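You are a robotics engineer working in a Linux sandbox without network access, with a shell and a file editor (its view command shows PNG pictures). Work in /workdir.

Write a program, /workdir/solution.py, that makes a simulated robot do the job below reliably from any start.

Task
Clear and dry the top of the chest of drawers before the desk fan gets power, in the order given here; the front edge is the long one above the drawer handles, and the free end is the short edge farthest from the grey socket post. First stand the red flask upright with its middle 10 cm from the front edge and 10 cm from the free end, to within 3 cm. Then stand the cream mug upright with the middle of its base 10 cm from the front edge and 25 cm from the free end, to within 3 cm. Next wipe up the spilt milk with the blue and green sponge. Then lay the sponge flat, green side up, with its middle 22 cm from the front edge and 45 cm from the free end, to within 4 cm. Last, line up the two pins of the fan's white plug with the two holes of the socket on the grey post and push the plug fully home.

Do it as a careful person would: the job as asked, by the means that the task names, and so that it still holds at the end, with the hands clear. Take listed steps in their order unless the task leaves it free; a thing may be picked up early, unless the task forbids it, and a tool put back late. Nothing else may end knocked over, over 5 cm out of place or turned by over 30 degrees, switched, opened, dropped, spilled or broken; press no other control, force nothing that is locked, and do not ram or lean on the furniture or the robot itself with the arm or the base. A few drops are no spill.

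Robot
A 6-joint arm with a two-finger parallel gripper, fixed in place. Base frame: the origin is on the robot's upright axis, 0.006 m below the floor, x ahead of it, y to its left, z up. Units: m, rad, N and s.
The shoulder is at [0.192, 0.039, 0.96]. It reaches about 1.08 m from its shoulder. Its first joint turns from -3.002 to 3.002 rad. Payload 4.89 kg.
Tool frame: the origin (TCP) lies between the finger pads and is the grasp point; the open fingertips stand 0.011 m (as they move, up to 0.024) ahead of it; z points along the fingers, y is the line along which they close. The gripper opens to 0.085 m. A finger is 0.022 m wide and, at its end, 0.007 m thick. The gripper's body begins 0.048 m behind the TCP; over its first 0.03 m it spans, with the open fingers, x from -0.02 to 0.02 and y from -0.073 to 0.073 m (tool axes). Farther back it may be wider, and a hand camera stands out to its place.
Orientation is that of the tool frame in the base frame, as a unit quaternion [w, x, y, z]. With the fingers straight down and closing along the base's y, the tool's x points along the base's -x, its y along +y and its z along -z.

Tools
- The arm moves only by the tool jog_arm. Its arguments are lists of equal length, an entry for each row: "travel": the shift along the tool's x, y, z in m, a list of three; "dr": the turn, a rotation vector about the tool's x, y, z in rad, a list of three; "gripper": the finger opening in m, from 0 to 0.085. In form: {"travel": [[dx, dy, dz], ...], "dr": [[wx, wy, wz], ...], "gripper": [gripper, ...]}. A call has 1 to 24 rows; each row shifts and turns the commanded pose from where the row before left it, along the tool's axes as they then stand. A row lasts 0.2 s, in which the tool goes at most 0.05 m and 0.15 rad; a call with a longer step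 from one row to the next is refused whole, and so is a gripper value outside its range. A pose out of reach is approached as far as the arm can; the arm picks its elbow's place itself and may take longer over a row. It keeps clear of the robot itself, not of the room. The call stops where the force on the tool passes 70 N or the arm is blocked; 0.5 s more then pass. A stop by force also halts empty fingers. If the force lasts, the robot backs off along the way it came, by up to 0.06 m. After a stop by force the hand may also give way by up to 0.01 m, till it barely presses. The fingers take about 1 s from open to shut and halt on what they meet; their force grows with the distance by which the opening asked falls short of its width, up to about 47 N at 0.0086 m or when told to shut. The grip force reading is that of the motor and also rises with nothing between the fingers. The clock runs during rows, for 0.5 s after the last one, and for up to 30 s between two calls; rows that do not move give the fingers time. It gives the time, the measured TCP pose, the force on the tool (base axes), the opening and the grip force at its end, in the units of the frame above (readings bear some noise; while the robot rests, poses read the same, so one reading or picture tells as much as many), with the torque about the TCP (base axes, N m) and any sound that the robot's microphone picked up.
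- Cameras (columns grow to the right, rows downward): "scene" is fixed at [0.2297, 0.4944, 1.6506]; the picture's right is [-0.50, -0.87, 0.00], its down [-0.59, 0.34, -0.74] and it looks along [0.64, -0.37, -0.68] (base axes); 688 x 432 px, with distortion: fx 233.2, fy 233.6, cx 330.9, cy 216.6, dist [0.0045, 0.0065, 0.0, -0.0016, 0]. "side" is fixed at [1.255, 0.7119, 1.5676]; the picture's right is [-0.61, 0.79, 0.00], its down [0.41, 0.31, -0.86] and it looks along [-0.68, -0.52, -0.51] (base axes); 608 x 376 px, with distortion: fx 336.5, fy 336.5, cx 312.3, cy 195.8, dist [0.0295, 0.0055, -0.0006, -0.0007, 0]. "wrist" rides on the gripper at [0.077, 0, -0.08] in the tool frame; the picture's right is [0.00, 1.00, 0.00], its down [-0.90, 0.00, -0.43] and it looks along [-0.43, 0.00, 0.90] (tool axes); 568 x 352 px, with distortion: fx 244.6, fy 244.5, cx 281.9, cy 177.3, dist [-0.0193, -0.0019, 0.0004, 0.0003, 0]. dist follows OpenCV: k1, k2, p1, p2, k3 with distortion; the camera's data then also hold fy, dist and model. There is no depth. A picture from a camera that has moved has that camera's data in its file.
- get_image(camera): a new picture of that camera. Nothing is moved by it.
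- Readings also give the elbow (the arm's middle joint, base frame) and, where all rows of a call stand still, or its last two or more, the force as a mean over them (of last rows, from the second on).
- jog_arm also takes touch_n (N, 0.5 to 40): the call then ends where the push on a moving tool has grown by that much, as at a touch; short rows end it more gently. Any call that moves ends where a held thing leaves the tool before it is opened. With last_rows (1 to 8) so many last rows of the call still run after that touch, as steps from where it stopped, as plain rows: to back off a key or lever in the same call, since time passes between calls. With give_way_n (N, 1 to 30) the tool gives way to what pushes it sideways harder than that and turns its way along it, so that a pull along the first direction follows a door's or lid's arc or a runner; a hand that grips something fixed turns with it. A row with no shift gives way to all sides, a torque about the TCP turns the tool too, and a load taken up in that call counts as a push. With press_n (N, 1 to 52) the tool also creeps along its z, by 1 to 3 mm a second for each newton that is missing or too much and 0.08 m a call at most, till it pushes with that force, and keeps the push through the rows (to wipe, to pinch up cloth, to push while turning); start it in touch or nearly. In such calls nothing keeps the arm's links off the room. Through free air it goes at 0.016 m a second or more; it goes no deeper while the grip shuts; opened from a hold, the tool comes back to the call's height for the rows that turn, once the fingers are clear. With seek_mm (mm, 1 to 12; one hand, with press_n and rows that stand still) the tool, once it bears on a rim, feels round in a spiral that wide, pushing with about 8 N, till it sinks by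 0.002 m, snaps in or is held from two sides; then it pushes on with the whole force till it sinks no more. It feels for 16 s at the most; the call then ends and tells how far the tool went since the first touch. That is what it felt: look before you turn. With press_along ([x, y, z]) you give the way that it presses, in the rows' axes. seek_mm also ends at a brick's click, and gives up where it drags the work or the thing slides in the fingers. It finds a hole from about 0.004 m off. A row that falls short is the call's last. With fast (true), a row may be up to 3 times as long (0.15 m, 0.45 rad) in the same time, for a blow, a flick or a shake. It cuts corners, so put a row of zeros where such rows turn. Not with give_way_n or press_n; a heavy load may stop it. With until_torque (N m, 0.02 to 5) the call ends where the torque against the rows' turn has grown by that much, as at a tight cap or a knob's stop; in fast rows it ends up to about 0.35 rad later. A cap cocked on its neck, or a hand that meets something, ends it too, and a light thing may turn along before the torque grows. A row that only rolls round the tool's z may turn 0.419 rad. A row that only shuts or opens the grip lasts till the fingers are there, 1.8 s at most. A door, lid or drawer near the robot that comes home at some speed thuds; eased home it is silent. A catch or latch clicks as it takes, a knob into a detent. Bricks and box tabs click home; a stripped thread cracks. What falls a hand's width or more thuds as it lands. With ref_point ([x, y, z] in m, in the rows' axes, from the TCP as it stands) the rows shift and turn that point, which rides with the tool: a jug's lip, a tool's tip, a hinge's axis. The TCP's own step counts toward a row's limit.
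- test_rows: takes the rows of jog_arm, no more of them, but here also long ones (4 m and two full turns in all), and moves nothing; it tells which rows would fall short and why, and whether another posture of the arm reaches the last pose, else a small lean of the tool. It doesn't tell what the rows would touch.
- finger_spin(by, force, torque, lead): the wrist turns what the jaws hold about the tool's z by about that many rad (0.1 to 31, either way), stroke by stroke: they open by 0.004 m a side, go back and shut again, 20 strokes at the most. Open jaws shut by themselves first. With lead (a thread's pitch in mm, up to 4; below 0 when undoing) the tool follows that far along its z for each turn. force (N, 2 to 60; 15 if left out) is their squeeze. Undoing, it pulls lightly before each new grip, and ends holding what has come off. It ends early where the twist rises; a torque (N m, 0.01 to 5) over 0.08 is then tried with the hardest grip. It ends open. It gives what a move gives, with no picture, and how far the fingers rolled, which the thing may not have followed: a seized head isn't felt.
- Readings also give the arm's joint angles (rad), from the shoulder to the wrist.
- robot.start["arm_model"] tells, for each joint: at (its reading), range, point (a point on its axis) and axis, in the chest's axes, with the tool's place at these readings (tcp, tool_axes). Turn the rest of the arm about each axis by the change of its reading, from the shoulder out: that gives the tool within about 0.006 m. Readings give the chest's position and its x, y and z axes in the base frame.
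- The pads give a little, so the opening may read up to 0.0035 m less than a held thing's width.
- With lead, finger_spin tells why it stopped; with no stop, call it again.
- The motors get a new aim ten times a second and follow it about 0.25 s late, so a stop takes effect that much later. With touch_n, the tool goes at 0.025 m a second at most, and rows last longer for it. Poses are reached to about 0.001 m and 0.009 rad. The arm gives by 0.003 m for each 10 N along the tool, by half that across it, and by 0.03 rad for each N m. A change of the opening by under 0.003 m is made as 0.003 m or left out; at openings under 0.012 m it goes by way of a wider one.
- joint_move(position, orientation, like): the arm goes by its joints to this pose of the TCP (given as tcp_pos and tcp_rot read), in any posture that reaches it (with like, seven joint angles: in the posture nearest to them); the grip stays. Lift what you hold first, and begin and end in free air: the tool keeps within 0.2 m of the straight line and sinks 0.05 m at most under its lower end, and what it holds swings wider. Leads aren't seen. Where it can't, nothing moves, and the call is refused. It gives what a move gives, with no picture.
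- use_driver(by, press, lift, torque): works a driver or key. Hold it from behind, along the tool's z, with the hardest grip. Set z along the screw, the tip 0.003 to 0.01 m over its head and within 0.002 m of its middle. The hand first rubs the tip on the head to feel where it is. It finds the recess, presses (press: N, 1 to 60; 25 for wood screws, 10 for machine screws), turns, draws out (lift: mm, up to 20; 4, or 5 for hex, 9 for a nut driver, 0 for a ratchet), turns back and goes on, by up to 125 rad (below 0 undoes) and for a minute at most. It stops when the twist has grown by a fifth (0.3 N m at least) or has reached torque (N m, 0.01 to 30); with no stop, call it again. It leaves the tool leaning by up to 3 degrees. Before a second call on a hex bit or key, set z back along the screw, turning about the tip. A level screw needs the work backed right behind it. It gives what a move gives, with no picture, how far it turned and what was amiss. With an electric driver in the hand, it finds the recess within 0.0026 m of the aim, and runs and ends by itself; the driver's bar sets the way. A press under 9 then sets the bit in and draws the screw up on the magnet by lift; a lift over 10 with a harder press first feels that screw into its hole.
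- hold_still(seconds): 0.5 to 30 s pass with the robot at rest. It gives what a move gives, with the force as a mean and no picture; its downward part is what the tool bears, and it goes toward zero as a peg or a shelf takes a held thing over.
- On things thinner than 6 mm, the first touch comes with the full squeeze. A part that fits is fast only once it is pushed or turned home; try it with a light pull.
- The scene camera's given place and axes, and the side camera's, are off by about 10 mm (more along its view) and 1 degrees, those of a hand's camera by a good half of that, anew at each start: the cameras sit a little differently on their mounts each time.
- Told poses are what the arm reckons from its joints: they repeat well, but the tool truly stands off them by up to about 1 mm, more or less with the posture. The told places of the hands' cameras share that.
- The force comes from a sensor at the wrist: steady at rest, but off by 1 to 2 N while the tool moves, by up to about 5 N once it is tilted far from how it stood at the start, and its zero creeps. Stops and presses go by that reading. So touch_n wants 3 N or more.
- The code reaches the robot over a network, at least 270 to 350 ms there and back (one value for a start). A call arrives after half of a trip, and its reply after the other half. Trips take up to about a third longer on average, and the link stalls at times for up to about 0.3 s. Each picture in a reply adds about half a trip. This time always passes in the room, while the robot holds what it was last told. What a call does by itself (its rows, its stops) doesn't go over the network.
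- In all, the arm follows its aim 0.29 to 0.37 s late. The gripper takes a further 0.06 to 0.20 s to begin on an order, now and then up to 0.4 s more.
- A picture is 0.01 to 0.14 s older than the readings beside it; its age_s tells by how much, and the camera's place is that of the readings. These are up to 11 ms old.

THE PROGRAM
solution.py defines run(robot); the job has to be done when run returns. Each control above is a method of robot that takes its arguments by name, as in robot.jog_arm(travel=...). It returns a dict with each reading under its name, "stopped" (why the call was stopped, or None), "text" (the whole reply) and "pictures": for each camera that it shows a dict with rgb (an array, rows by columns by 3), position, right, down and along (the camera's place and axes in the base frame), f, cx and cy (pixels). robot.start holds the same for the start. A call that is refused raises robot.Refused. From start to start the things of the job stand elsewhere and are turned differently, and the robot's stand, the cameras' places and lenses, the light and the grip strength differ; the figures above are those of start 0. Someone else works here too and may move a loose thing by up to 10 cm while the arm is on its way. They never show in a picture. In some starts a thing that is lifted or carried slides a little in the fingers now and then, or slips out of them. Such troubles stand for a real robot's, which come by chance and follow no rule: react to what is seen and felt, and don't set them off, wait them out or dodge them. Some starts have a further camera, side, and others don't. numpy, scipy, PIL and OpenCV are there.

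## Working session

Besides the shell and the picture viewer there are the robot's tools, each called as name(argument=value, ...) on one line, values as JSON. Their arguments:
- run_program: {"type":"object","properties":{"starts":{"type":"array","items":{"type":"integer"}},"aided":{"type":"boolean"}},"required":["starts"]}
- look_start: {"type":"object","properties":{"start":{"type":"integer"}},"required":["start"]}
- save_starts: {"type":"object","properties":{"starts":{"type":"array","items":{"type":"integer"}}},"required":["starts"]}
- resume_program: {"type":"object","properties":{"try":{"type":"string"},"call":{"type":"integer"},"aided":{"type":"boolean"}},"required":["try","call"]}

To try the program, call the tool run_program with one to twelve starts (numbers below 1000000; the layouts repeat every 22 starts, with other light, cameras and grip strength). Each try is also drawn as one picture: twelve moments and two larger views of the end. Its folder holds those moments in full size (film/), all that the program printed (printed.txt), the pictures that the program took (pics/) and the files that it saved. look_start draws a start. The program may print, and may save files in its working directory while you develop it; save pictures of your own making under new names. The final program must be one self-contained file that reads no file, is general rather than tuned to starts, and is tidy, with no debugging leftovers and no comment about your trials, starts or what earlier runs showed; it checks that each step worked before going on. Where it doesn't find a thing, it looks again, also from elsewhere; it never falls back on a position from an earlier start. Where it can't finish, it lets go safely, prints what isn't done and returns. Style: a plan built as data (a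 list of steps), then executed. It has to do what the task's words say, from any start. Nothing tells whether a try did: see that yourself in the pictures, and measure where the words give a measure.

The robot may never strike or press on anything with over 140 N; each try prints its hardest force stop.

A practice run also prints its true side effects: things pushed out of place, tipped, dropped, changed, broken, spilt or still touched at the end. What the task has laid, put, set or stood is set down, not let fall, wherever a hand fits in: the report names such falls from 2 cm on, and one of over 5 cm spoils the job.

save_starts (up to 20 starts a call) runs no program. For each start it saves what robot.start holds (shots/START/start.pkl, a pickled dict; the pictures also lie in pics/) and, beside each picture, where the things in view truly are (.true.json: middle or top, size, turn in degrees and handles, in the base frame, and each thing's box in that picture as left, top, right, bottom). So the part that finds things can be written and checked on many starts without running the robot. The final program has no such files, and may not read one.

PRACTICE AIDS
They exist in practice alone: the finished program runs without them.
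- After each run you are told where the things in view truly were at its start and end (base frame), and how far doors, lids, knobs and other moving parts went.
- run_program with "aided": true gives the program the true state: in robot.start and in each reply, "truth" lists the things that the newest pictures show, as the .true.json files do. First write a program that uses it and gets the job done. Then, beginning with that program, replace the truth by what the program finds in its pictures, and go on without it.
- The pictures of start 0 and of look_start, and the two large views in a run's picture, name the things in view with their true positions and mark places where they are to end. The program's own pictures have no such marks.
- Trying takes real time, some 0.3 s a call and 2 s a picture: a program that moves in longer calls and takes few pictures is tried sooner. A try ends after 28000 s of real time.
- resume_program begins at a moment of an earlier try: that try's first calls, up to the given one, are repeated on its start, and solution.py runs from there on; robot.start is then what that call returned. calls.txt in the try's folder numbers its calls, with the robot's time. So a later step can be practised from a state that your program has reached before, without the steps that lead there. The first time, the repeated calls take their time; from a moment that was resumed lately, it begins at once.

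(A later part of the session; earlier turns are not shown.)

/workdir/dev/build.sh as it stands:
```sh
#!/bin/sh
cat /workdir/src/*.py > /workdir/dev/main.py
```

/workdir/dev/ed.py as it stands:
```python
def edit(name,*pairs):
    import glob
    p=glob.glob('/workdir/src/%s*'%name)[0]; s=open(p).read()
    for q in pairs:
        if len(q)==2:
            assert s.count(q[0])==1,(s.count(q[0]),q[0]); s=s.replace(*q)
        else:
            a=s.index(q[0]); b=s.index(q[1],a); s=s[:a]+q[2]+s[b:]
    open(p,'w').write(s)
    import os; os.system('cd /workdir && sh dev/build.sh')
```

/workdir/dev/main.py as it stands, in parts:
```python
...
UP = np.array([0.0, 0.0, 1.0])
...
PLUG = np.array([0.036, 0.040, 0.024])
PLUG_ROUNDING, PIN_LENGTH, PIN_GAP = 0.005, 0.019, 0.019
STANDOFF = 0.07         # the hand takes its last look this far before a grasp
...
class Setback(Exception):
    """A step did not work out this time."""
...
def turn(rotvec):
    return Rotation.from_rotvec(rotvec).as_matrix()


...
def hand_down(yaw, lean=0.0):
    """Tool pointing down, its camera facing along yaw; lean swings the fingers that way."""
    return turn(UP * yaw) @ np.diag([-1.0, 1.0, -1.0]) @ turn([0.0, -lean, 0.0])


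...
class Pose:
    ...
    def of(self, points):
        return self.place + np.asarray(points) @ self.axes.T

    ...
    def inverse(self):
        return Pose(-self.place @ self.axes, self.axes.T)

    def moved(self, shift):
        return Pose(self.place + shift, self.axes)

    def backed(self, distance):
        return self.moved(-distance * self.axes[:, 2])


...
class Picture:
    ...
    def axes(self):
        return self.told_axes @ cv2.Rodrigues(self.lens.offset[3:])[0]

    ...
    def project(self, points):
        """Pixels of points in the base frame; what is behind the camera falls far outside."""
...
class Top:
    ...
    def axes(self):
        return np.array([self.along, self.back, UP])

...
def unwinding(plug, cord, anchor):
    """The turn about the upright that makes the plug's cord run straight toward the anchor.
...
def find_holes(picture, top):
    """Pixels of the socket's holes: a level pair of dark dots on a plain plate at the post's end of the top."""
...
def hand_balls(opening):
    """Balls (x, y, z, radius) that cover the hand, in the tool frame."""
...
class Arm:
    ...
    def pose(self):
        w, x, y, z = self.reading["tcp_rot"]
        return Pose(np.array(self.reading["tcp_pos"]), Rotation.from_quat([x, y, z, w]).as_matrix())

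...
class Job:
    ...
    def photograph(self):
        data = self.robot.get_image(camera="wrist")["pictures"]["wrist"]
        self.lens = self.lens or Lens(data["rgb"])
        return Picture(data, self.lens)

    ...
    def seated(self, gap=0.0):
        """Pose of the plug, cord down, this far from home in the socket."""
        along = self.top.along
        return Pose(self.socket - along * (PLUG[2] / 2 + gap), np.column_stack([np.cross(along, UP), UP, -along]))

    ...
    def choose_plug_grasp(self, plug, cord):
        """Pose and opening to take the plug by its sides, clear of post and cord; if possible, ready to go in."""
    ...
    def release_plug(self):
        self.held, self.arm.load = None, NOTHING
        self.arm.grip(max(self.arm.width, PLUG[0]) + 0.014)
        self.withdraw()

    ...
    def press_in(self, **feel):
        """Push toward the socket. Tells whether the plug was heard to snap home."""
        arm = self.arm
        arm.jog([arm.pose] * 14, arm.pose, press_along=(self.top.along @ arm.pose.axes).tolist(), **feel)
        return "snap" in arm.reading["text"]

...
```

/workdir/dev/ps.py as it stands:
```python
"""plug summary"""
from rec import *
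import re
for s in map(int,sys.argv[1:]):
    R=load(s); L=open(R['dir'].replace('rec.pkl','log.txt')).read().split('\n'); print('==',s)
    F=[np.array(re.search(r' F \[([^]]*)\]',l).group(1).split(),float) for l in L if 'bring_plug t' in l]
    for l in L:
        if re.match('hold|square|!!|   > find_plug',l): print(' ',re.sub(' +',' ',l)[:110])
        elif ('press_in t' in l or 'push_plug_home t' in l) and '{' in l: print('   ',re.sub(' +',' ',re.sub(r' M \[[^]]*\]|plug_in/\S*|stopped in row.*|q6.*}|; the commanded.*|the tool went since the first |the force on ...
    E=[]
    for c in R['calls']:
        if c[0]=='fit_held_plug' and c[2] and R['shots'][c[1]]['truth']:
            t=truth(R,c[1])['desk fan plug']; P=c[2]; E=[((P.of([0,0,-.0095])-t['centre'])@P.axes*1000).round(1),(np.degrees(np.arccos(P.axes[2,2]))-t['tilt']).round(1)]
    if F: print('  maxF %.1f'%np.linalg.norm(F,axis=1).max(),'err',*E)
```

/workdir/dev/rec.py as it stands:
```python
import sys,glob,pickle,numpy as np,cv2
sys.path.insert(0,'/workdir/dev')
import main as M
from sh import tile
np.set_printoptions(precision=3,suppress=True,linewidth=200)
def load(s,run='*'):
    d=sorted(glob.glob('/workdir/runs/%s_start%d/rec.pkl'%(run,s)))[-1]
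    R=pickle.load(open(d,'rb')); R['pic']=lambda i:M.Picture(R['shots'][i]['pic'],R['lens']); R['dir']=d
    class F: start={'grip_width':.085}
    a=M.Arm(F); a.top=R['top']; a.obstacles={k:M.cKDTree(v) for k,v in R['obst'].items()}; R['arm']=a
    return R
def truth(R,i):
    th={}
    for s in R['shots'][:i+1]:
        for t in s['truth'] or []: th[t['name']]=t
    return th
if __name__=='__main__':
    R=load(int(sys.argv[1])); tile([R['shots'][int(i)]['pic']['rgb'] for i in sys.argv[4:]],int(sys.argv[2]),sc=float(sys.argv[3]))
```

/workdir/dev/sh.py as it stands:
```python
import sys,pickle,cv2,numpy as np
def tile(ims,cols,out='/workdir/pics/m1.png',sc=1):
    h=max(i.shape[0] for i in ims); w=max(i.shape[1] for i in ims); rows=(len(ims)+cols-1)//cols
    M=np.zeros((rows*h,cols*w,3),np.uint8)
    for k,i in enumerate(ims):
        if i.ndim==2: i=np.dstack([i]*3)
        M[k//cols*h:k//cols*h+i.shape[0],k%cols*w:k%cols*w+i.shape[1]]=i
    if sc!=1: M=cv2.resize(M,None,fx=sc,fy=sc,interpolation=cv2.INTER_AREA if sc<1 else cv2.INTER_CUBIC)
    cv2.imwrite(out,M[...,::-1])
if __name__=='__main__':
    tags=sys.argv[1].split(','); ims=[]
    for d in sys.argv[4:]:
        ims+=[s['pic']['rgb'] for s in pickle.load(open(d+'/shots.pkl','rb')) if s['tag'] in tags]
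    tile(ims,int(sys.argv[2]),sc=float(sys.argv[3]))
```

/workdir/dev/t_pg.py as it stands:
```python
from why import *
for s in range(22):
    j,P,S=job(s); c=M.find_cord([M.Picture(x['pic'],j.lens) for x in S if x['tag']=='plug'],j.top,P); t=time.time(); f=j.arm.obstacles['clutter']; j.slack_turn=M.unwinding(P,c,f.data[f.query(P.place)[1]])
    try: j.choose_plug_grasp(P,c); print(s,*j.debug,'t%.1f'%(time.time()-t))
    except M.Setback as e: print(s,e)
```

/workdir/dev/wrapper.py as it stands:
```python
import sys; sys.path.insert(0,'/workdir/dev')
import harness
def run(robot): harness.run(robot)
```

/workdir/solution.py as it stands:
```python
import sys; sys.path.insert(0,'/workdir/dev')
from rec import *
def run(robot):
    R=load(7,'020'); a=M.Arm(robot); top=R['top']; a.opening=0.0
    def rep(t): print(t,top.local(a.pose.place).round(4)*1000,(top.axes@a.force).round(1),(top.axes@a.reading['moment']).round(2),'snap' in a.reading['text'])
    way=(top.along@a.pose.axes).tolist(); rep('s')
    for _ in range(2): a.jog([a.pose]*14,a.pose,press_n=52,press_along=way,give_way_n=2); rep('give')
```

```bash
cd /workdir/dev && python3 - <<'E'
from ed import edit
edit('60',
('''            snapped = self.press_in(press_n=45, seek_mm=search)
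''','''        raise Setback("the pins did not''','''            snapped = self.press_in(press_n=45, seek_mm=search)
            if not snapped and self.pin_depth() > 0.005:
                snapped = self.press_in(press_n=52, give_way_n=2)
            if snapped or self.pin_depth() > 0.012:
                self.release_plug()
                return snapped
'''),
('''    def insert_plug(self):''','''    def pin_depth(self):
        return PIN_LENGTH - ((self.seated() @ self.hold).place - self.arm.pose.place) @ self.top.along

    def insert_plug(self):'''),
('''        if find_holes(self.photograph(), self.top) is not None:
''','''        picture = self.photograph()
        holes = find_holes(picture, self.top)
        if holes is not None and np.linalg.norm(holes.mean(axis=0) - picture.project(self.socket)) < 5:
'''),
('''        for yaw, lean, shift, cant, skew in itertools.product(
''','''            axes = hand_down(np.radians(yaw), np.radians(lean))
            cost''','''        for yaw, lean, shift, cant, skew in itertools.product(
                (-90, 90), range(-60, 61, 10), (0, 0.008, -0.008), sorted(range(-32, 33, 8), key=abs), (0, 10, -10, 20, -20)):
'''),
('''            room = min(self.arm.room(grasp.backed(d), opening) for d in (0, 0.03, STANDOFF))
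            if room < 0.002 or grasp.of(hand_balls(PLUG[0])[:, :3])[:, 2].min() < self.top.height + 0.007:
''','''            too_low = max(self.top.height + 0.007 - grasp.of(hand_balls(opening)[:, :3])[:, 2].min(), 0)
            grasp = grasp.moved(UP * too_low)
            room = min(self.arm.room(grasp.backed(d), opening) for d in (0, 0.03, STANDOFF))
            if room < 0.002 or too_low > 0.008:
'''),
("cost += 100 * max(0.01 - room, 0) + min(","cost += 100 * (max(0.01 - room, 0) + too_low) + min("),
('''            aim = np.array([0, shift, 0.002 - 0.0002 * abs(cant)])
            grasp = plug @ Pose(aim, turn(UP * np.radians(skew)) @ axes @ turn([np.radians(cant), 0, 0])).backed(0.016)
''','''            askew = turn(UP * np.radians(skew)) @ axes @ turn([np.radians(cant), 0, 0])
            grasp = plug @ Pose(np.array([0, shift, 0.002]), askew).backed(0.016 - 0.0001 * abs(cant))
'''))
E
cat > t_x.py <<'E'
from rec import *
R=load(14); j=M.Job(type('F',(),{'start':{'grip_width':.036}})); j.arm=R['arm']; j.top=R['top']; j.socket=R['socket']
P=[c for c in R['calls'] if c[0]=='find_plug'][1][2]; C=[c for c in R['calls'] if c[0]=='find_cord'][1][2]
f=j.arm.obstacles['clutter']; j.slack_turn=M.unwinding(P,C,f.data[f.query(P.place)[1]])
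g,o=j.choose_plug_grasp(P,C); print(*j.debug,o,g.inverse().of(P.place),g.axes[:,2])
E
python3 t_x.py; cp wrapper.py ../solution.py
```

```text
6.76 -25 0.2 | -90 30 -24 20 0 0.013 0 0 q6 -2.0  0.0556 [0.    0.004 0.021] [ 0.477 -0.426 -0.769]
```

```bash
cd /workdir/dev && python3 - <<'E'
from ed import edit
edit('60',("cost += 100 * (max(0.01 - room, 0) + too_low) + min(","cost += 100 * max(0.01 - room, 0) + 500 * too_low + min("),
("(np.hypot(cant, skew / 1.2) / 12) ** 2","(cant ** 2 + 0.7 * skew ** 2 + 0.6 * abs(cant * skew)) / 150"))
E
python3 t_x.py; python3 t_pg.py | grep '^\(10\|13\|19\|15\|7\) '
```

```text
10.36 -25 0.2 | -90 10 -32 0 0 0.013 0 0 q6 -1.5  0.0508 [0.001 0.003 0.02 ] [ 0.36  -0.518 -0.776]
7 1.3 -64 0.175 | 90 -10 -8 0 -0.008 0.007 0 0 q6 0.9  t1.9
10 7.64 25 0.2 | 90 -60 -16 -20 0 0.005 0 0 q6 2.5 park t4.6
13 2.55 210 1.0 | -90 10 -8 10 -0.008 0.006 0 8 q6 2.9  t2.0
15 1.32 -7 0.175 | -90 10 8 0 0 0.002 0 0 q6 -1.6  t2.1
19 5.9 205 0.975 | -90 0 -8 0 0 0.017 52 5 q6 1.9 park t4.6
```

run_program(starts=[14], aided=true)

```text
start 14: the program ran to its end; ended at 539 s after 248 calls; force stops 0; side effects: none; picture: runs/022_start14/film.png
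truly, at the start (base frame, m): vacuum flask middle [0.493, -0.025, 1.038], turned -116.0 degrees; chest top top [0.686, -0.087, 0.912], turned -90.0 degrees; mug middle [0.499, -0.275, 0.959], turned 180.0 degrees; sponge middle [0.667, 0.044, 0.928]; desk fan plug middle [0.501, -0.491, 0.933], turned 158.0 degrees; socket middle [0.523, -0.549, 1.042], turned 180.0 degrees; flask cup middle [0.493, -0.025, 1.144], turned -116.0 degrees; desk fan vanes middle [0.798, -0.337, 1.177], turned to -0.0 degrees (shut 0.0, open 180.0); desk fan cord middle [0.58, -0.414, 0.953]
truly, at the end (base frame, m): vacuum flask middle [0.547, 0.254, 1.038], turned -86.0 degrees; chest top top [0.686, -0.087, 0.912], turned -90.0 degrees; mug middle [0.532, 0.094, 0.959], turned -150.0 degrees; sponge middle [0.668, -0.097, 0.928]; desk fan plug middle [0.523, -0.535, 1.042], turned 180.0 degrees; socket middle [0.523, -0.549, 1.042], turned 180.0 degrees; desk fan cord middle [0.58, -0.438, 0.962]; desk fan middle [0.759, -0.352, 1.111], turned 110.0 degrees; desk fan vanes middle [0.798, -0.337, 1.177], turned to -0.0 degrees (shut 0.0, open 180.0); desk fan speed dial middle [0.825, -0.328, 0.959], turned to 0.0 degrees (shut 0.0, open 120.0)
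truly, parts that move: desk fan vanes turns from 0 (shut) to 180 (open) degrees: -0 at the start, -0 to -0 on the way, -0 at the end; spray bottle trigger turns from 0 (shut) to 20 (open) degrees: -0 at the start, -0 to -0 on the way, -0 at the end; desk fan speed dial turns from 0 (shut) to 120 (open) degrees: 0 at the start, 0 to 0 on the way, 0 at the end; top chest drawer slides from 0 (shut) to 381 (open) mm: -0 at the start, -0 to -0 on the way, -0 at the end; second chest drawer slides from 0 (shut) to 381 (open) mm: 0 at the start, 0 to 0 on the way, 0 at the end
All done.
```

```bash
cd /workdir/dev && python3 ps.py 14
```

```text
== 14
   > find_plug at [0.8444 0.0549 0.031 ] xyaw -111 nose -0.9 roll 0.5 zup 1.00
  hold 2.36 -44 0.15 | 90 20 0 0 0 0.012 0 0 q6 1.0 park [0.94 1.11]
  square 0.0 0.036 [-0.0004 -0.0057 0.0179] [ 0. 0.34 -0.94] 0.44
   > find_plug at [0.7407 0.0321 0.0212] xyaw -158 nose 0.5 roll -69.4 zup 0.35
  hold 7.96 -24 0.2 | -90 10 -24 0 0 0.009 0 0 q6 -1.5 [0.92 1.14]
  square 25.0 0.0385 [-0.0133 0.0016 0.0217] [ 0.42 -0.16 -0.89] 0.93
   > find_plug at [0.7527 0.0247 0.0305] xyaw -144 nose -8.2 roll 0.6 zup 0.99
  hold 0.02 -35 0.15 | -90 20 0 0 0 0.042 0 0 q6 -1.9 [0.94 1.13]
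  square 1.0 0.036 [-0.0008 0.0079 0.0188] [ 0.01 -0.34 -0.94] 0.81
    244 t532 [0.8621 0.0772 0.1364] F [-2.9 6.8 -1.2] g 0.036 48 ['touch: [0.0004, -0.0168, -0.0003]', 'heard: snap', '
  !! All done.
  maxF 3.0 err [ 0.4 -1.7 -1.5] 0.4
```

```bash
cd /workdir && ls && wc -l src/*.py && cat dev/wrapper.py && cat dev/build.sh && cat dev/harness.py
```

```text
dev
pics
runs
shots
solution.py
src
start0
  129 src/00_head.py
  137 src/10_picture.py
  138 src/20_top.py
  183 src/30_things.py
  186 src/40_plug.py
  154 src/50_arm.py
  516 src/60_job.py
   42 src/90_plan.py
 1485 total
import sys; sys.path.insert(0,'/workdir/dev')
import harness
def run(robot): harness.run(robot)
#!/bin/sh
cat /workdir/src/*.py > /workdir/dev/main.py
import sys, pickle, inspect, numpy as np, time, traceback
import main as M
np.set_printoptions(precision=4,suppress=True,linewidth=200)
SKIP=('time','tcp_pos','tcp_rot','wrist_force','moment','grip_width','finger_force','joint angles','elbow','chest position','chest axes',"joints allow a turn about the tool's z of")
def where():
    f=sys._getframe(); n=[]
    while f:
        if f.f_code.co_filename.endswith('main.py') and f.f_code.co_name not in('run','attempt','jog','follow','photograph','<listcomp>'): n.append(f.f_code.co_name)
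        f=f.f_back
    return '/'.join(n[::-1])
class Proxy:
    def __init__(s,r):
        s.r=r; s.start=r.start; s.Refused=r.Refused; s.L=open('log.txt','w'); s.shots=[]; s.n=0; s.last=r.start; s.job=None; s.calls=[]
    def log(s,*a): print(*a,file=s.L,flush=True)
    def get_image(s,**k):
        r=s.r.get_image(**k); s.n+=1
        s.shots.append(dict(n=s.n,tag=where(),pic=r['pictures'][k['camera']],width=s.last['grip_width'],truth=r.get('truth')))
        r['pictures'][k['camera']]['idx']=len(s.shots)-1
        s.log(s.n,where(),'PIC',len(s.shots)-1); return r
    def __getattr__(s,name):
        def call(**k):
            r=s.last=getattr(s.r,name)(**k); s.n+=1; p=np.array(r['tcp_pos'])
            if s.job and s.job.top: p=s.job.top.local(p)
            ex=[l for l in r['text'].split('\n') if l.split(':')[0] not in SKIP and not l.startswith('mean force')]
            s.log(s.n,where(),'t%.0f'%r['time'],p,'F',np.round(r['wrist_force'],1),'M',np.round(r['moment'],2),'g',r['grip_width'],round(r['finger_force']),'q6 %.2f'%r['joint angles'][6],{a:b for a,b in k.items() if a not in('travel','dr','gripper','press_along')} or '',ex or '')
            return r
        return call
def run(robot,hook=None):
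    P=Proxy(robot); M.LOG=P.log; init=M.Job.__init__; pinit=M.Picture.__init__
    def ini(j,r): init(j,r); P.job=j
    def pini(p,d,l): pinit(p,d,l); p.idx=d.get('idx')
    M.Job.__init__=ini; M.Picture.__init__=pini
    def show(r):
        t=P.job.top
        if isinstance(r,M.Pose): return 'at %s xyaw %.0f nose %.1f roll %.1f zup %.2f'%(t.local(r.place),np.degrees(M.wrap(M.heading(r.axes[:,0])-M.heading(t.along))),np.degrees(np.arcsin(r.axes[2,1])),np.degrees(np.arcsin(r.axes[2,0])),r.axes[2,2])
        if isinstance(r,np.ndarray) and r.shape==(3,): return t.local(r)
        if isinstance(r,np.ndarray) and r.ndim==2 and r.shape[1]==3: return (len(r),t.local(r).min(0),t.local(r).max(0)) if len(r) else 0
        return r
    def wrapf(f):
        def g(*a,**k):
            r=f(*a,**k); P.log('   >',f.__name__,show(r)); P.calls.append((f.__name__,[p.idx for p in a[0]] if isinstance(a[0],list) else a[0].idx,r,[x for x in a[1:] if not callable(x)])); return r
        g.__name__=f.__name__; return g
    for n in ('find_milk','find_socket','find_plug','find_cord','fit_held_plug','refind_plug'):
        if hasattr(M,n): setattr(M,n,wrapf(getattr(M,n)))
    for v in list(vars(M).values()):
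        if isinstance(v,M.Thing) and v.find: v.find=wrapf(v.find)
    M.print=lambda *a:(P.log('!!',*a),print(*a))
    t=time.process_time()
    try: (hook or M.run)(P)
    except Exception: P.log('!!',traceback.format_exc()); print(traceback.format_exc()[-600:])
    P.log('cpu %.0f'%(time.process_time()-t))
    j=P.job; pickle.dump(dict(shots=P.shots,top=j.top,lens=j.lens,socket=j.socket,calls=P.calls,obst={k:v.data for k,v in j.arm.obstacles.items()}),open('rec.pkl','wb'))
```

```bash
cd /workdir && cat src/00_head.py src/50_arm.py src/90_plan.py
```

```text
"""Clear and dry the top of a chest of drawers, then plug in the desk fan."""
import contextlib
import itertools
from dataclasses import dataclass

import cv2
import numpy as np
from scipy import ndimage
from scipy.optimize import least_squares
from scipy.spatial import cKDTree
from scipy.spatial.transform import Rotation

UP = np.array([0.0, 0.0, 1.0])
NOTHING = np.zeros((0, 3))
OPEN = 0.085

# The arm: the point on its first axis at shoulder height, and the lengths of its links.
BASE = np.array([0.06, 0.0, 0.96])
UPPER_ARM, FOREARM, SIDESTEP, WRIST_LINK, HAND_LENGTH = 0.425, 0.392, 0.134, 0.1, 0.242

# The hand camera in the tool frame: its place, its tilt toward the fingers, its axes (right, down, along).
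CAMERA_PLACE = np.array([0.0769, -0.0008, -0.0799])
CAMERA_TILT = 0.445
CAMERA_AXES = Rotation.from_euler("zy", [np.pi / 2, -CAMERA_TILT]).as_matrix()

# Sizes of the things, in metres.
TOP_LENGTH, TOP_DEPTH, TALLEST = 0.881, 0.475, 0.41
FLASK_RADIUS, FLASK_BODY, FLASK_HEIGHT = 0.038, 0.198, 0.264
MUG_RADIUS, MUG_HEIGHT, MUG_REACH = 0.039, 0.095, 0.078
FLASK_PROFILE = [(0.034, 0.0), (0.0375, 0.006), (0.0375, 0.19), (0.0365, 0.22), (0.035, 0.255), (0.03, 0.264)]
MUG_PROFILE = [(0.034, 0.0), (0.039, 0.008), (0.039, MUG_HEIGHT)]
SPONGE = np.array([0.09, 0.06, 0.031])
PLUG = np.array([0.036, 0.040, 0.024])
PLUG_ROUNDING, PIN_LENGTH, PIN_GAP = 0.005, 0.019, 0.019

STANDOFF = 0.07         # the hand takes its last look this far before a grasp
LIFT = 0.02             # things are carried this high
LEANS = (0, 10, -10, 20, -20, 30, -30, 40, -40)
CLOSE_ENOUGH = 0.015    # a thing this near to its spot is in place
PUDDLE, FILM = 0.33, 0.11  # by how much standing milk, and a smear of it, are whiter than the top

# Views of the hand camera in the top's axes: (eye, target) over the whole top, and eyes as seen from a target.
SURVEY = [([0.44, 0.14, 0.58], [0.44, 0.27, 0]), ([0.08, 0.04, 0.5], [0.22, 0.09, 0]),
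          ([0.22, 0.06, 0.5], [0.07, 0.09, 0]), ([0.44, -0.06, 0.52], [0.44, 0.24, 0]),
          ([0.3, 0.0, 0.5], [0.22, 0.3, 0.22]), ([0.46, 0.08, 0.52], [0.68, 0.26, 0.25]),
          ([0.8, 0.02, 0.5], [0.65, 0.12, 0]), ([0.66, 0.04, 0.5], [0.86, 0.08, 0])]
SOCKET_EYES = [[-0.18, 0.0, 0.17], [-0.15, -0.12, 0.14]]
PLUG_EYES = [[-0.07, 0.05, 0.21], [-0.16, -0.02, 0.17], [-0.07, -0.14, 0.16], [0.0, -0.03, 0.21], [0.08, -0.11, 0.19]]
MILK_EYES = [[-0.06, -0.06, 0.28], [0.0, -0.02, 0.3], [0.06, -0.09, 0.28]]


class Setback(Exception):
    """A step did not work out this time."""


# ---------------------------------------------------------------- geometry

def unit(v):
    return v / np.maximum(np.linalg.norm(v, axis=-1, keepdims=True), 1e-12)


def turn(rotvec):
    return Rotation.from_rotvec(rotvec).as_matrix()


def turn_between(a, b):
    """Rotation vector, in the axes of a, that leads from orientation a to b."""
    return Rotation.from_matrix(a.T @ b).as_rotvec()


def level(angle):
    """Horizontal unit vector(s) at this angle from the base's x."""
    return np.stack([np.cos(angle), np.sin(angle), np.zeros_like(angle)], axis=-1)


def heading(v):
    return np.arctan2(v[1], v[0])


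def wrap(angle, period=2 * np.pi):
    return (angle + period / 2) % period - period / 2


def hand_down(yaw, lean=0.0):
    """Tool pointing down, its camera facing along yaw; lean swings the fingers that way."""
    return turn(UP * yaw) @ np.diag([-1.0, 1.0, -1.0]) @ turn([0.0, -lean, 0.0])


@dataclass
class Pose:
    place: np.ndarray
    axes: np.ndarray

    def of(self, points):
        return self.place + np.asarray(points) @ self.axes.T

    def __matmul__(self, other):
        return Pose(self.of(other.place), self.axes @ other.axes)

    def inverse(self):
        return Pose(-self.place @ self.axes, self.axes.T)

    def moved(self, shift):
        return Pose(self.place + shift, self.axes)

    def backed(self, distance):
        return self.moved(-distance * self.axes[:, 2])


def line(start, end, step, turn_step=0.14):
    """Poses on the straight way from one pose to another, the first left out."""
    shift, rotvec = end.place - start.place, turn_between(start.axes, end.axes)
    count = int(max(np.linalg.norm(shift) / step, np.linalg.norm(rotvec) / turn_step)) + 1
    return [Pose(start.place + shift * k / count, start.axes @ turn(rotvec * k / count)) for k in range(1, count + 1)]


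def lattice(*axes):
    return np.stack(np.meshgrid(*axes, indexing="ij"), axis=-1)


def block(low, high, step):
    """Points that fill a box."""
    return lattice(*[np.linspace(a, b, int((b - a) / step + 1.5)) for a, b in zip(low, high)]).reshape(-1, 3)


def disc(radius):
    return cv2.getStructuringElement(cv2.MORPH_ELLIPSE, (2 * radius + 1, 2 * radius + 1))


# ---------------------------------------------------------------- the arm

def wrist_of(place, pointing):
    """The wrist's middle, the way across the arm's plane and the way along the short link that bears the wrist."""
    wrist = place - HAND_LENGTH * pointing
    out = wrist - BASE
    across = level(heading(out) + np.arccos(min(1.0, SIDESTEP / np.hypot(out[0], out[1]))))
    return wrist, across, unit(np.cross(pointing, across))


def roll_of(pose):
    """The angle of the last joint."""
    link = wrist_of(pose.place, pose.axes[:, 2])[2]
    return np.arctan2(link @ pose.axes[:, 1], -link @ pose.axes[:, 0])


def swing(start, end):
    """Poses on a straight way along which the last joint turns evenly, and so never through its stop."""
    first, last = roll_of(start), roll_of(end)
    count = max(len(line(start, end, 0.03)), int(abs(last - first) / 0.12) + 1)
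    poses = []
    for share in np.arange(1, count + 1) / count:
        place = start.place + share * (end.place - start.place)
        pointing = unit(start.axes[:, 2] + share * (end.axes[:, 2] - start.axes[:, 2]))
        x = -turn(pointing * (first + share * (last - first))) @ wrist_of(place, pointing)[2]
        poses.append(Pose(place, np.column_stack([x, np.cross(pointing, x), pointing])))
    return poses


def arm_balls(pose):
    """Balls (x, y, z, radius) that cover wrist and arm, or None where the pose is not in easy reach."""
    wrist, across, link = wrist_of(pose.place, pose.axes[:, 2])
    knuckle = wrist - WRIST_LINK * link
    span = knuckle - SIDESTEP * across - BASE
    length = np.linalg.norm(span)
    if (length > 0.805 or span @ np.cross(across, UP) < 0.12 or length < 0.22
            or abs(roll_of(pose)) > 3.0 or abs(pose.axes[:, 2] @ across) > 0.93):
        return None
    bend = np.arccos((UPPER_ARM ** 2 + length ** 2 - FOREARM ** 2) / (2 * UPPER_ARM * length))
    elbow = BASE + turn(-across * bend) @ span * UPPER_ARM / length
    middles = np.vstack([np.linspace(wrist, knuckle, 3), np.linspace(knuckle, BASE + span - 0.02 * across, 4),
                         np.linspace(BASE + span, elbow, 8), np.linspace(elbow, BASE, 6) + SIDESTEP * across])
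    return np.column_stack([middles, np.full(len(middles), 0.055)])


def hand_balls(opening):
    """Balls (x, y, z, radius) that cover the hand, in the tool frame."""
    tip, half = np.interp(opening, [0, 0.036, 0.06, OPEN], [0.024, 0.022, 0.019, 0.011]), opening / 2
    finger = [(x, half + 0.004, tip - back, 0.005) for x in (-0.007, 0, 0.007) for back in (0.004, 0.012, 0.02)]
    finger += [(0, half + 0.008, tip - 0.028, 0.011), (0, half + 0.016, tip - 0.046, 0.019),
               (0, half / 2 + 0.036, -0.052, 0.02), (0, half / 4 + 0.045, -0.078, 0.02),
               (0, 0.016, -0.068, 0.023), (0.083, 0.011, -0.097, 0.021)]
    body = [(0, 0, z, 0.043) for z in (-0.105, -0.135, -0.165, -0.195)]
    body += [(-0.04, 0, -0.102, 0.024), (-0.04, 0, -0.128, 0.024), (0.055, 0, -0.11, 0.022)]
    return np.vstack([finger, np.multiply(finger, [1, -1, 1, 1]), body])


class Arm:
    """Moves the tool, clear of the chest and of the things that are known to stand on it."""

    def __init__(self, robot):
        self.robot, self.reading = robot, robot.start
        self.opening = OPEN
        self.top = None
        self.obstacles = {}
        self.load = NOTHING

    @property
    def pose(self):
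        w, x, y, z = self.reading["tcp_rot"]
        return Pose(np.array(self.reading["tcp_pos"]), Rotation.from_quat([x, y, z, w]).as_matrix())

    @property
    def force(self):
        return np.array(self.reading["wrist_force"])

    @property
    def width(self):
        return self.reading["grip_width"]

    def distance(self, points, ignoring=()):
        """How far points are from the nearest obstacle."""
        gaps = [tree.query(points, distance_upper_bound=0.15)[0]
                for name, tree in self.obstacles.items() if name not in ignoring]
        return np.min(gaps + [np.full(len(points), 0.15)], axis=0)

    def room(self, pose, opening=None, ignoring=()):
        """The least gap around arm, hand and load at this pose; negative where it can't be taken."""
        arm, hand = arm_balls(pose), hand_balls(self.width if opening is None else opening)
        if arm is None:
            return -1.0
        middles = np.vstack([arm[:, :3], pose.of(hand[:, :3]), pose.of(self.load)])
        radii = np.r_[arm[:, 3], hand[:, 3], np.full(len(self.load), 0.006)]
        gaps = self.distance(middles, ignoring) - radii
        if self.top:
            above = self.top.holds(middles, -0.05) & (radii > 0.01)
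            gaps = np.r_[gaps, (middles[:, 2] - self.top.height - radii)[above]]
        return gaps.min()

    def jog(self, poses, start, **feel):
        rows = [(a.axes.T @ (b.place - a.place), turn_between(a.axes, b.axes)) for a, b in zip([start] + poses, poses)]
        self.reading = self.robot.jog_arm(travel=[row[0].tolist() for row in rows], dr=[row[1].tolist() for row in rows],
                                          gripper=[self.opening] * len(rows), **feel)
        stopped = self.reading["stopped"]
        if stopped and "as was asked" not in stopped and "seek_mm" not in feel:
            raise Setback(stopped)
        return bool(stopped)

    def follow(self, corners, step=0.045, **feel):
        """Go through these poses. Tells whether a touch that was asked for ended the move."""
        start = self.pose
        poses = [pose for a, b in zip([start] + corners, corners) for pose in line(a, b, step)] + corners[-1:]
        for first in range(0, len(poses), 24):
            part = poses[first:first + 24]
            if self.jog(part, start, **feel):
                return True
            start = part[-1]
            if np.linalg.norm(self.pose.place - start.place) > 0.03:
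                raise Setback("the arm fell short of its aim")
        return False

    def route(self, start, goal, detours):
        """The first way, by one of these lists of poses, that keeps clear; None if there is none."""
        wanted = min(0.02, self.room(start) - 0.004, self.room(goal) - 0.004)
        for corners in detours:
            if all(self.room(corner) > wanted for corner in corners):
                poses = [pose for a, b in zip([start] + corners, corners + [goal]) for pose in swing(a, b)]
                if all(self.room(pose) > wanted for pose in poses):
                    return poses
        return None

    def travel(self, goal):
        """Go to a pose: straight, or else higher up and nearer to the robot."""
        start = self.pose

        def detours():
            yield []
            for rise, pull in sorted(itertools.product(np.arange(0, 0.45, 0.05), (0, 0.07, 0.14, 0.25)), key=sum):
                height = max(start.place[2], goal.place[2]) + rise
                ends = [end.moved(UP * (height - end.place[2])) for end in (start, goal)]
                pulled = [end.moved(-pull * self.top.back) for end in ends]
                yield [ends[0], *pulled, ends[1]] if pull else ends
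                yield pulled

        poses = self.route(start, goal, detours())
        if poses is None:
            raise Setback("there is no free way for the arm")
        self.follow(poses)

    def grip(self, opening):
        self.opening = opening
        self.jog([self.pose], self.pose)


# ---------------------------------------------------------------- the plan

@dataclass
class Step:
    aim: str
    action: callable
    arguments: tuple = ()
    tries: int = 6


PLAN = [
    Step("find the top of the chest", Job.find_top, tries=3),
    Step("find the socket post", Job.find_post, tries=2),
    Step("stand the flask at its spot", Job.put, (FLASK_THING, 0.10, 0.10)),
    Step("stand the mug at its spot", Job.put, (MUG_THING, 0.25, 0.10)),
    Step("find the milk", Job.find_spill, tries=2),
    Step("wipe up the milk", Job.wipe, (0.45, 0.22)),
    Step("lay the sponge at its spot", Job.put, (SPONGE_THING, 0.45, 0.22)),
    Step("plug in the fan", Job.plug_in, tries=5),
]


def attempt(job, step):
    """Try a step till it has worked, letting go safely after each setback."""
    for _ in range(step.tries):
        try:
            step.action(job, *step.arguments)
            return True
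        except (Setback, job.robot.Refused) as trouble:
            print(f"Setback in trying to {step.aim}: {trouble}")
            with contextlib.suppress(Setback, job.robot.Refused):
                job.let_go()
    return False


def run(robot):
    job = Job(robot)
    for number, step in enumerate(PLAN):
        if not attempt(job, step):
            print("Not done:", "; ".join(left.aim for left in PLAN[number:]))
            return
    print("All done.")
```

```bash
cd /workdir && sed -n 1,330p src/60_job.py
```

```text
# ---------------------------------------------------------------- the job

def viewing_pose(eye, target, yaw):
    """Pose of the tool with its camera at the eye, facing along yaw, and the target a little above the fingers."""
    sight = target - eye
    axes = hand_down(yaw, np.arctan2(sight @ level(yaw), -sight[2]) - CAMERA_TILT + 0.09)
    return Pose(eye - axes @ CAMERA_PLACE, axes)


def apart(a, b):
    """The level distance between two points."""
    return np.linalg.norm((a - b)[:2])


class Job:
    def __init__(self, robot):
        self.robot, self.arm = robot, Arm(robot)
        self.lens = self.top = self.socket = self.plug_near = None
        self.poses = {}
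        self.held = self.hold = None
        self.unladen = self.slack_turn = 0.0
        self.milk = NOTHING
        self.plug_way, self.plug_grasps = [], []

    # ------------------------------------------------------------ looking

    def photograph(self):
        data = self.robot.get_image(camera="wrist")["pictures"]["wrist"]
        self.lens = self.lens or Lens(data["rgb"])
        return Picture(data, self.lens)

    def look(self, views):
        """Pictures from (eye, target) pairs in the top's axes; an eye is shifted as far as it takes to be free."""
        nudges = block([-0.12, -0.12, -0.09], [0.12, 0.12, 0.12], 0.03)
        pictures = []
        for eye, target in self.top.world(views):
            for nudge in sorted(nudges, key=np.linalg.norm):
                pose = viewing_pose(eye + nudge, target, heading(target - eye))
                if self.arm.room(pose) > 0.015:
                    self.arm.travel(pose)
                    pictures.append(self.photograph())
                    break
        return pictures

    def note(self, thing, pose):
        self.poses[thing] = pose
        if pose:
            self.arm.obstacles[thing.name] = cKDTree(pose.of(thing.shape))

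    def find_top(self):
        """Find the chest's top, and learn from it how the hand camera sits."""
        arm, pictures, top = self.arm, [], None
        for yaw in (0.1, 0.8, -0.6, 1.5, -1.3):
            eye = BASE + level(yaw) * 0.345 + UP * 0.59
            ahead = Pose(BASE, turn(-UP * heading(arm.pose.place - BASE) / 2)) @ arm.pose.moved(-BASE)
            raised = ahead.moved(UP * max(0.0, eye[2] - 0.15 - ahead.place[2]))
            arm.follow([ahead, raised] + swing(raised, viewing_pose(eye, eye + level(yaw) * 0.36 - UP, yaw)))
            pictures.append(self.photograph())
            top = guess_top(pictures)
            if top and (top := fit_top(pictures, top, calibrate=False)):
                break
        else:
            raise Setback("the chest of drawers is not to be seen")
        self.top = arm.top = top
        unknown = block([-0.15, -0.1, 0], [TOP_LENGTH + 0.15, TOP_DEPTH + 0.1, TALLEST - 0.02], 0.015)
        arm.obstacles = {"clutter": cKDTree(top.world(unknown))}
        pictures += self.look(SURVEY)
        guess_mount(pictures)
        if not (top := fit_top(pictures, top, calibrate=True)):
            raise Setback("the edges of the top are not clear")
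        self.top = arm.top = top
        self.take_stock(pictures)

    def take_stock(self, pictures):
        for thing in (FLASK_THING, MUG_THING, SPONGE_THING):
            self.note(thing, thing.find(pictures, self.top))
        known = [pose.place for pose in self.poses.values() if pose]
        self.arm.obstacles["clutter"] = cKDTree(find_clutter(pictures, self.top, known))
        return pictures

    def find_post(self):
        """Find the socket, which tells the free end from the other."""
        for side, back in itertools.product((1, -1), (0.07, 0.24, 0.4)):
            self.top.post_side = side
            target = [TOP_LENGTH, back, 0.12]
            self.socket = find_socket(self.look([(np.add(target, eye), target) for eye in SOCKET_EYES]), self.top)
            if self.socket is not None:
                self.arm.obstacles["post"] = cKDTree(self.socket + POST @ self.top.axes)
                return
        raise Setback("the socket is not to be seen")

    def locate(self, thing):
        """Where the thing was last seen; if it has been lost from sight, the whole top is looked over."""
        if not self.poses[thing]:
            self.take_stock(self.look(SURVEY))
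        if not self.poses[thing]:
            raise Setback(f"the {thing.name} is not to be seen standing on the top")
        return self.poses[thing]

    # ------------------------------------------------------------ taking, carrying and setting down

    def choose_grasp(self, thing):
        """The most upright pose with room to take the thing, and how the hand will then sit on the thing."""
        arm, pose = self.arm, self.locate(thing)
        best = np.inf, None
        for yaw, lean, cant in itertools.product(*map(np.radians, (thing.yaws, LEANS, thing.cants))):
            hold = Pose(UP * thing.grip_height, hand_down(yaw, lean))
            grasp = pose @ Pose(hold.place, hold.axes @ turn([cant, 0, 0]))
            roll = roll_of(grasp)
            cost = 2 * abs(lean) + 4 * abs(cant) + 0.15 * abs(roll - roll_of(arm.pose)) + 0.1 * abs(roll)
            if cost < best[0]:
                room = min(arm.room(grasp.backed(d), OPEN, [thing.name]) for d in (0, STANDOFF / 2, STANDOFF))
                cost += 60 * max(0.025 - room, 0)
                if room > 0 and cost < best[0]:
                    best = cost, (grasp, hold)
                    self.debug = np.degrees([yaw, lean, cant]), room
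        if not best[1]:
            self.poses[thing] = None
            raise Setback(f"there is no room to take the {thing.name}")
        return best[1]

    def take(self, thing):
        """Look at the thing from just above till it is where it was expected, then grip and lift it."""
        arm = self.arm
        for _ in range(5):
            grasp, hold = self.choose_grasp(thing)
            expected = self.poses[thing]
            arm.travel(grasp.backed(STANDOFF))
            seen = thing.find([self.photograph()], self.top)
            self.note(thing, seen)
            if seen and arm.obstacles[thing.name].query(expected.of(thing.shape))[0].max() < 0.012:
                break
        else:
            raise Setback(f"the {thing.name} does not stay where it is seen")
        grasp = grasp.moved(seen.place - expected.place)
        arm.follow([grasp.backed(STANDOFF)])
        self.unladen = arm.force[2]
        if arm.follow([grasp], touch_n=5):
            self.poses[thing] = None
            raise Setback(f"the fingers met the {thing.name} on their way down")
        arm.grip(thing.squeeze)
        self.held, self.hold, arm.load = thing, hold, hold.inverse().of(thing.shape)
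        del arm.obstacles[thing.name]
        if abs(arm.width - thing.width) > 0.007:
            raise Setback(f"the fingers did not close on the {thing.name}")
        arm.follow([arm.pose.moved(UP * LIFT)], 0.007)
        self.check_hold()

    def check_hold(self):
        """Make sure that the hand still bears the thing: by its weight, or by sight if it is too light for that."""
        arm = self.arm
        if self.held.weight:
            borne = self.unladen - arm.force[2] > 0.4 * self.held.weight
        else:
            picture = self.photograph()
            hits, seen = votes([picture], [picture.green() | picture.blue()], arm.pose.of(arm.load[arm.load[:, 0] > 0.01]))
            borne = hits.sum() > 0.4 * seen.sum()
            LOG('green', hits.sum(), seen.sum())
        if not borne or arm.reading["finger_force"] < 2.5:
            raise Setback(f"the {self.held.name} has slipped in the fingers")

    def carry(self, spot, yaws):
        """Carry the held thing, just above the top, till it hangs over the spot, turned to one of these yaws."""
        arm, start = self.arm, self.arm.pose
        goals = [Pose(self.top.over(spot, LIFT), turn(UP * yaw)) @ self.hold for yaw in yaws]
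        goals.sort(key=lambda goal: abs(roll_of(goal) - roll_of(start)) + 100 * max(0.03 - arm.room(goal), 0))
        shifts = sorted(block([-0.24, -0.24, 0], [0.24, 0.24, 0], 0.04), key=np.linalg.norm)
        for goal in filter(lambda goal: arm.room(goal) > 0, goals):
            straight = swing(start, goal)
            turns = straight[len(straight) // 2].axes, start.axes, goal.axes
            detours = [[Pose((start.place + goal.place) / 2 + shift, axes)] for shift in shifts for axes in turns]
            if poses := arm.route(start, goal, [[]] + detours):
                break
        else:
            raise Setback(f"there is no free way for the {self.held.name}")
        if self.held.weight:
            for first in range(0, len(poses), 2):
                arm.follow(poses[first:first + 2], touch_n=3)
                self.check_hold()
        else:
            arm.follow(poses)
            self.check_hold()
        arm.follow([goal], 0.01)

    def set_down(self):
        """Lower what is held till the top bears it, open the fingers and draw the hand back."""
        arm, thing = self.arm, self.held
        self.held, arm.load = None, NOTHING
        if not thing.weight or self.unladen - arm.force[2] > 0.4 * thing.weight:
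            gap = (arm.pose @ self.hold.inverse()).place[2] - self.top.height
            with contextlib.suppress(Setback):
                arm.follow([arm.pose.moved(-UP * (gap + 0.004))], 0.003, touch_n=3 + thing.weight / 3)
        arm.grip(OPEN)
        pose = arm.pose @ self.hold.inverse()
        self.note(thing, Pose(self.top.over(pose.place), pose.axes))
        self.withdraw()
        self.note(thing, thing.find([self.photograph()], self.top))

    def withdraw(self):
        """Draw the hand back along its fingers, and open them once there is room."""
        arm = self.arm
        poses = [arm.pose.backed(STANDOFF + extra) for extra in (0, 0.03, 0.06, 0.09)]
        arm.follow([max(poses, key=lambda pose: min(arm.room(pose, OPEN), 0.005))], 0.015)
        if arm.opening < OPEN:
            arm.grip(OPEN)

    def let_go(self):
        """Free the hand, whatever it was doing."""
        if self.held is PLUG_THING:
            self.put_plug_back()
        elif self.held:
            self.set_down()
        elif self.top and (self.arm.opening < OPEN or self.arm.room(self.arm.pose) < 0.01):
            self.withdraw()

    def put(self, thing, from_free_end, from_front_edge):
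        """Bring a thing to its spot and see that it stands there."""
        spot = self.top.world([from_free_end, from_front_edge, 0])
        if self.held is not thing:
            if apart(self.locate(thing).place, spot) < CLOSE_ENOUGH:
                return
            self.take(thing)
        yaw = heading((self.arm.pose @ self.hold.inverse()).axes[:, 0])
        self.carry(spot, yaw + np.radians(np.arange(0, 360, 30)))
        self.set_down()
        if apart(self.locate(thing).place, spot) > CLOSE_ENOUGH:
            raise Setback(f"the {thing.name} stands off its spot")

    # ------------------------------------------------------------ wiping

    def milk_near(self, points, contrast):
        """Points with milk on them, at or near these, from a close look."""
        target = self.top.local(points.mean(axis=0))
        patches = find_milk(self.look([(target + eye, target) for eye in MILK_EYES]), self.top, contrast, 0.012)
        return np.vstack([NOTHING] + [patch for patch in patches if cKDTree(points).query(patch)[0].min() < 0.05
                                      and np.median(self.arm.distance(patch)) > 0.025])

    def find_spill(self):
        pictures = self.take_stock(self.look(SURVEY))
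        patches = [patch for patch in find_milk(pictures, self.top, PUDDLE, 0.016)
                   if np.median(self.arm.distance(patch)) > 0.025]
        self.milk = self.milk_near(max(patches, key=len), PUDDLE) if patches else NOTHING
        if not len(self.milk):
            raise Setback("no milk is to be seen")

    def rub(self):
        """Press the sponge on the top and take it over the milk and around, in overlapping lanes, three times."""
        arm, top = self.arm, self.top
        low, high = top.local(self.milk).min(axis=0), top.local(self.milk).max(axis=0)
        front, back = max(low[1] - 0.015, 0.024), min(high[1] + 0.01, TOP_DEPTH - 0.024)
        lanes = np.linspace(low[0] + 0.015, high[0] - 0.015, 2 + int((high[0] - low[0]) / 0.07))
        corners = [top.world([lane, v, 0]) for lane in lanes for v in (front, back, front)]
        self.take(SPONGE_THING)
        for _ in range(3):
            self.carry(corners[0], heading(top.along) + np.array([0, np.pi]))
            arm.follow([arm.pose.moved(-UP * (LIFT + 0.003))], 0.003, touch_n=4)
            arm.follow([arm.pose.moved(corner - corners[0]) for corner in corners[1:]], 0.012,
                       press_n=6, press_along=(-UP @ arm.pose.axes).tolist())
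            arm.follow([arm.pose.moved(UP * LIFT)], 0.01)
            self.check_hold()

    def wipe(self, *resting_spot):
        """Wipe till no milk shows. The sponge is put aside each time to give the camera a free view."""
        for contrast in (FILM, FILM, PUDDLE):
            self.rub()
            self.put(SPONGE_THING, *resting_spot)
            left = self.milk_near(self.milk, contrast)
            if not len(left):
                return
            self.milk = np.vstack([self.milk, left])
        raise Setback("some milk is left")

    # ------------------------------------------------------------ the plug

    def look_around_plug(self, guess):
        """Close pictures from all sides of a place; the hand keeps above where the cord may arch."""
        arm, top = self.arm, self.top
        arm.obstacles["cord"] = cKDTree(top.over(guess) + block([-0.12, -0.1, 0], [0.12, 0.1, 0.11], 0.015) @ top.axes)
        target = top.local(guess)
        try:
            return self.look([(target + eye, target) for eye in PLUG_EYES])
        finally:
            del arm.obstacles["cord"]

    def plug_guesses(self):
        """Where to look for the plug: where it was left, then at white lumps anywhere on the top."""
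        if self.plug_near is not None:
            yield self.plug_near
        guesses = guess_plug(self.look(SURVEY), self.top)
        yield from [guess for guess in guesses if self.arm.distance([guess], ["post", "cord"]) > 0.015][:3]

    def locate_plug(self):
        """Pose of the plug on the top and points of its cord."""
        for guess in self.plug_guesses():
            for _ in range(2):
                pictures = self.look_around_plug(guess)
                nearby = [near for near in guess_plug(pictures, self.top) if apart(near, guess) < 0.12]
                if not nearby:
                    break
                if apart(nearby[0], guess) < 0.04 and (plug := find_plug(pictures, self.top, nearby[0])):
                    self.plug_near = plug.place
                    return plug, find_cord(pictures, self.top, plug)
                guess = nearby[0]
        raise Setback("the plug is not to be seen on the top")

    def seated(self, gap=0.0):
        """Pose of the plug, cord down, this far from home in the socket."""
        along = self.top.along
        return Pose(self.socket - along * (PLUG[2] / 2 + gap), np.column_stack([np.cross(along, UP), UP, -along]))

    def leaves_loop(self, start, end, plug_turn):
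        """Whether the wrist goes the wrong way round between two poses that should turn the plug by so much."""
        return abs(roll_of(start) - roll_of(end) - plug_turn) > np.pi

    def can_insert(self, grasp, hold):
        """Whether the plug, taken like this, can go into the socket without the hand or the cord in the way."""
        home = self.seated() @ hold
        return (-0.85 < home.axes[2, 2] < 0 and self.arm.room(home, PLUG[0], ["post"]) > 0.005
                and hold.of(hand_balls(PLUG[0])[:, :3])[:, 2].min() > -PLUG[2] / 2 + 0.003
                and not self.leaves_loop(grasp, home, self.slack_turn + 1.2 * self.top.post_side))

    def parking_pose(self, grasp, hold):
        """Pose of the tool that stands the plug in the open, with its cord unwound; None if there is none."""
        spot = self.top.over(self.socket - 0.21 * self.top.along, PLUG[2] / 2 + PIN_LENGTH)
        for yaw in sorted(np.radians(np.arange(-120, 121, 15)), key=lambda a: abs(a + np.clip(self.slack_turn, -1, 1))):
            pose = Pose(spot, turn(UP * (self.top.yaw + np.pi / 2 + yaw))) @ hold
            if (not self.leaves_loop(grasp, pose, self.slack_turn + yaw)
                    and min(self.arm.room(pose.backed(d), PLUG_OPENING) for d in (0, STANDOFF)) > 0.003):
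                return pose
        return None
```

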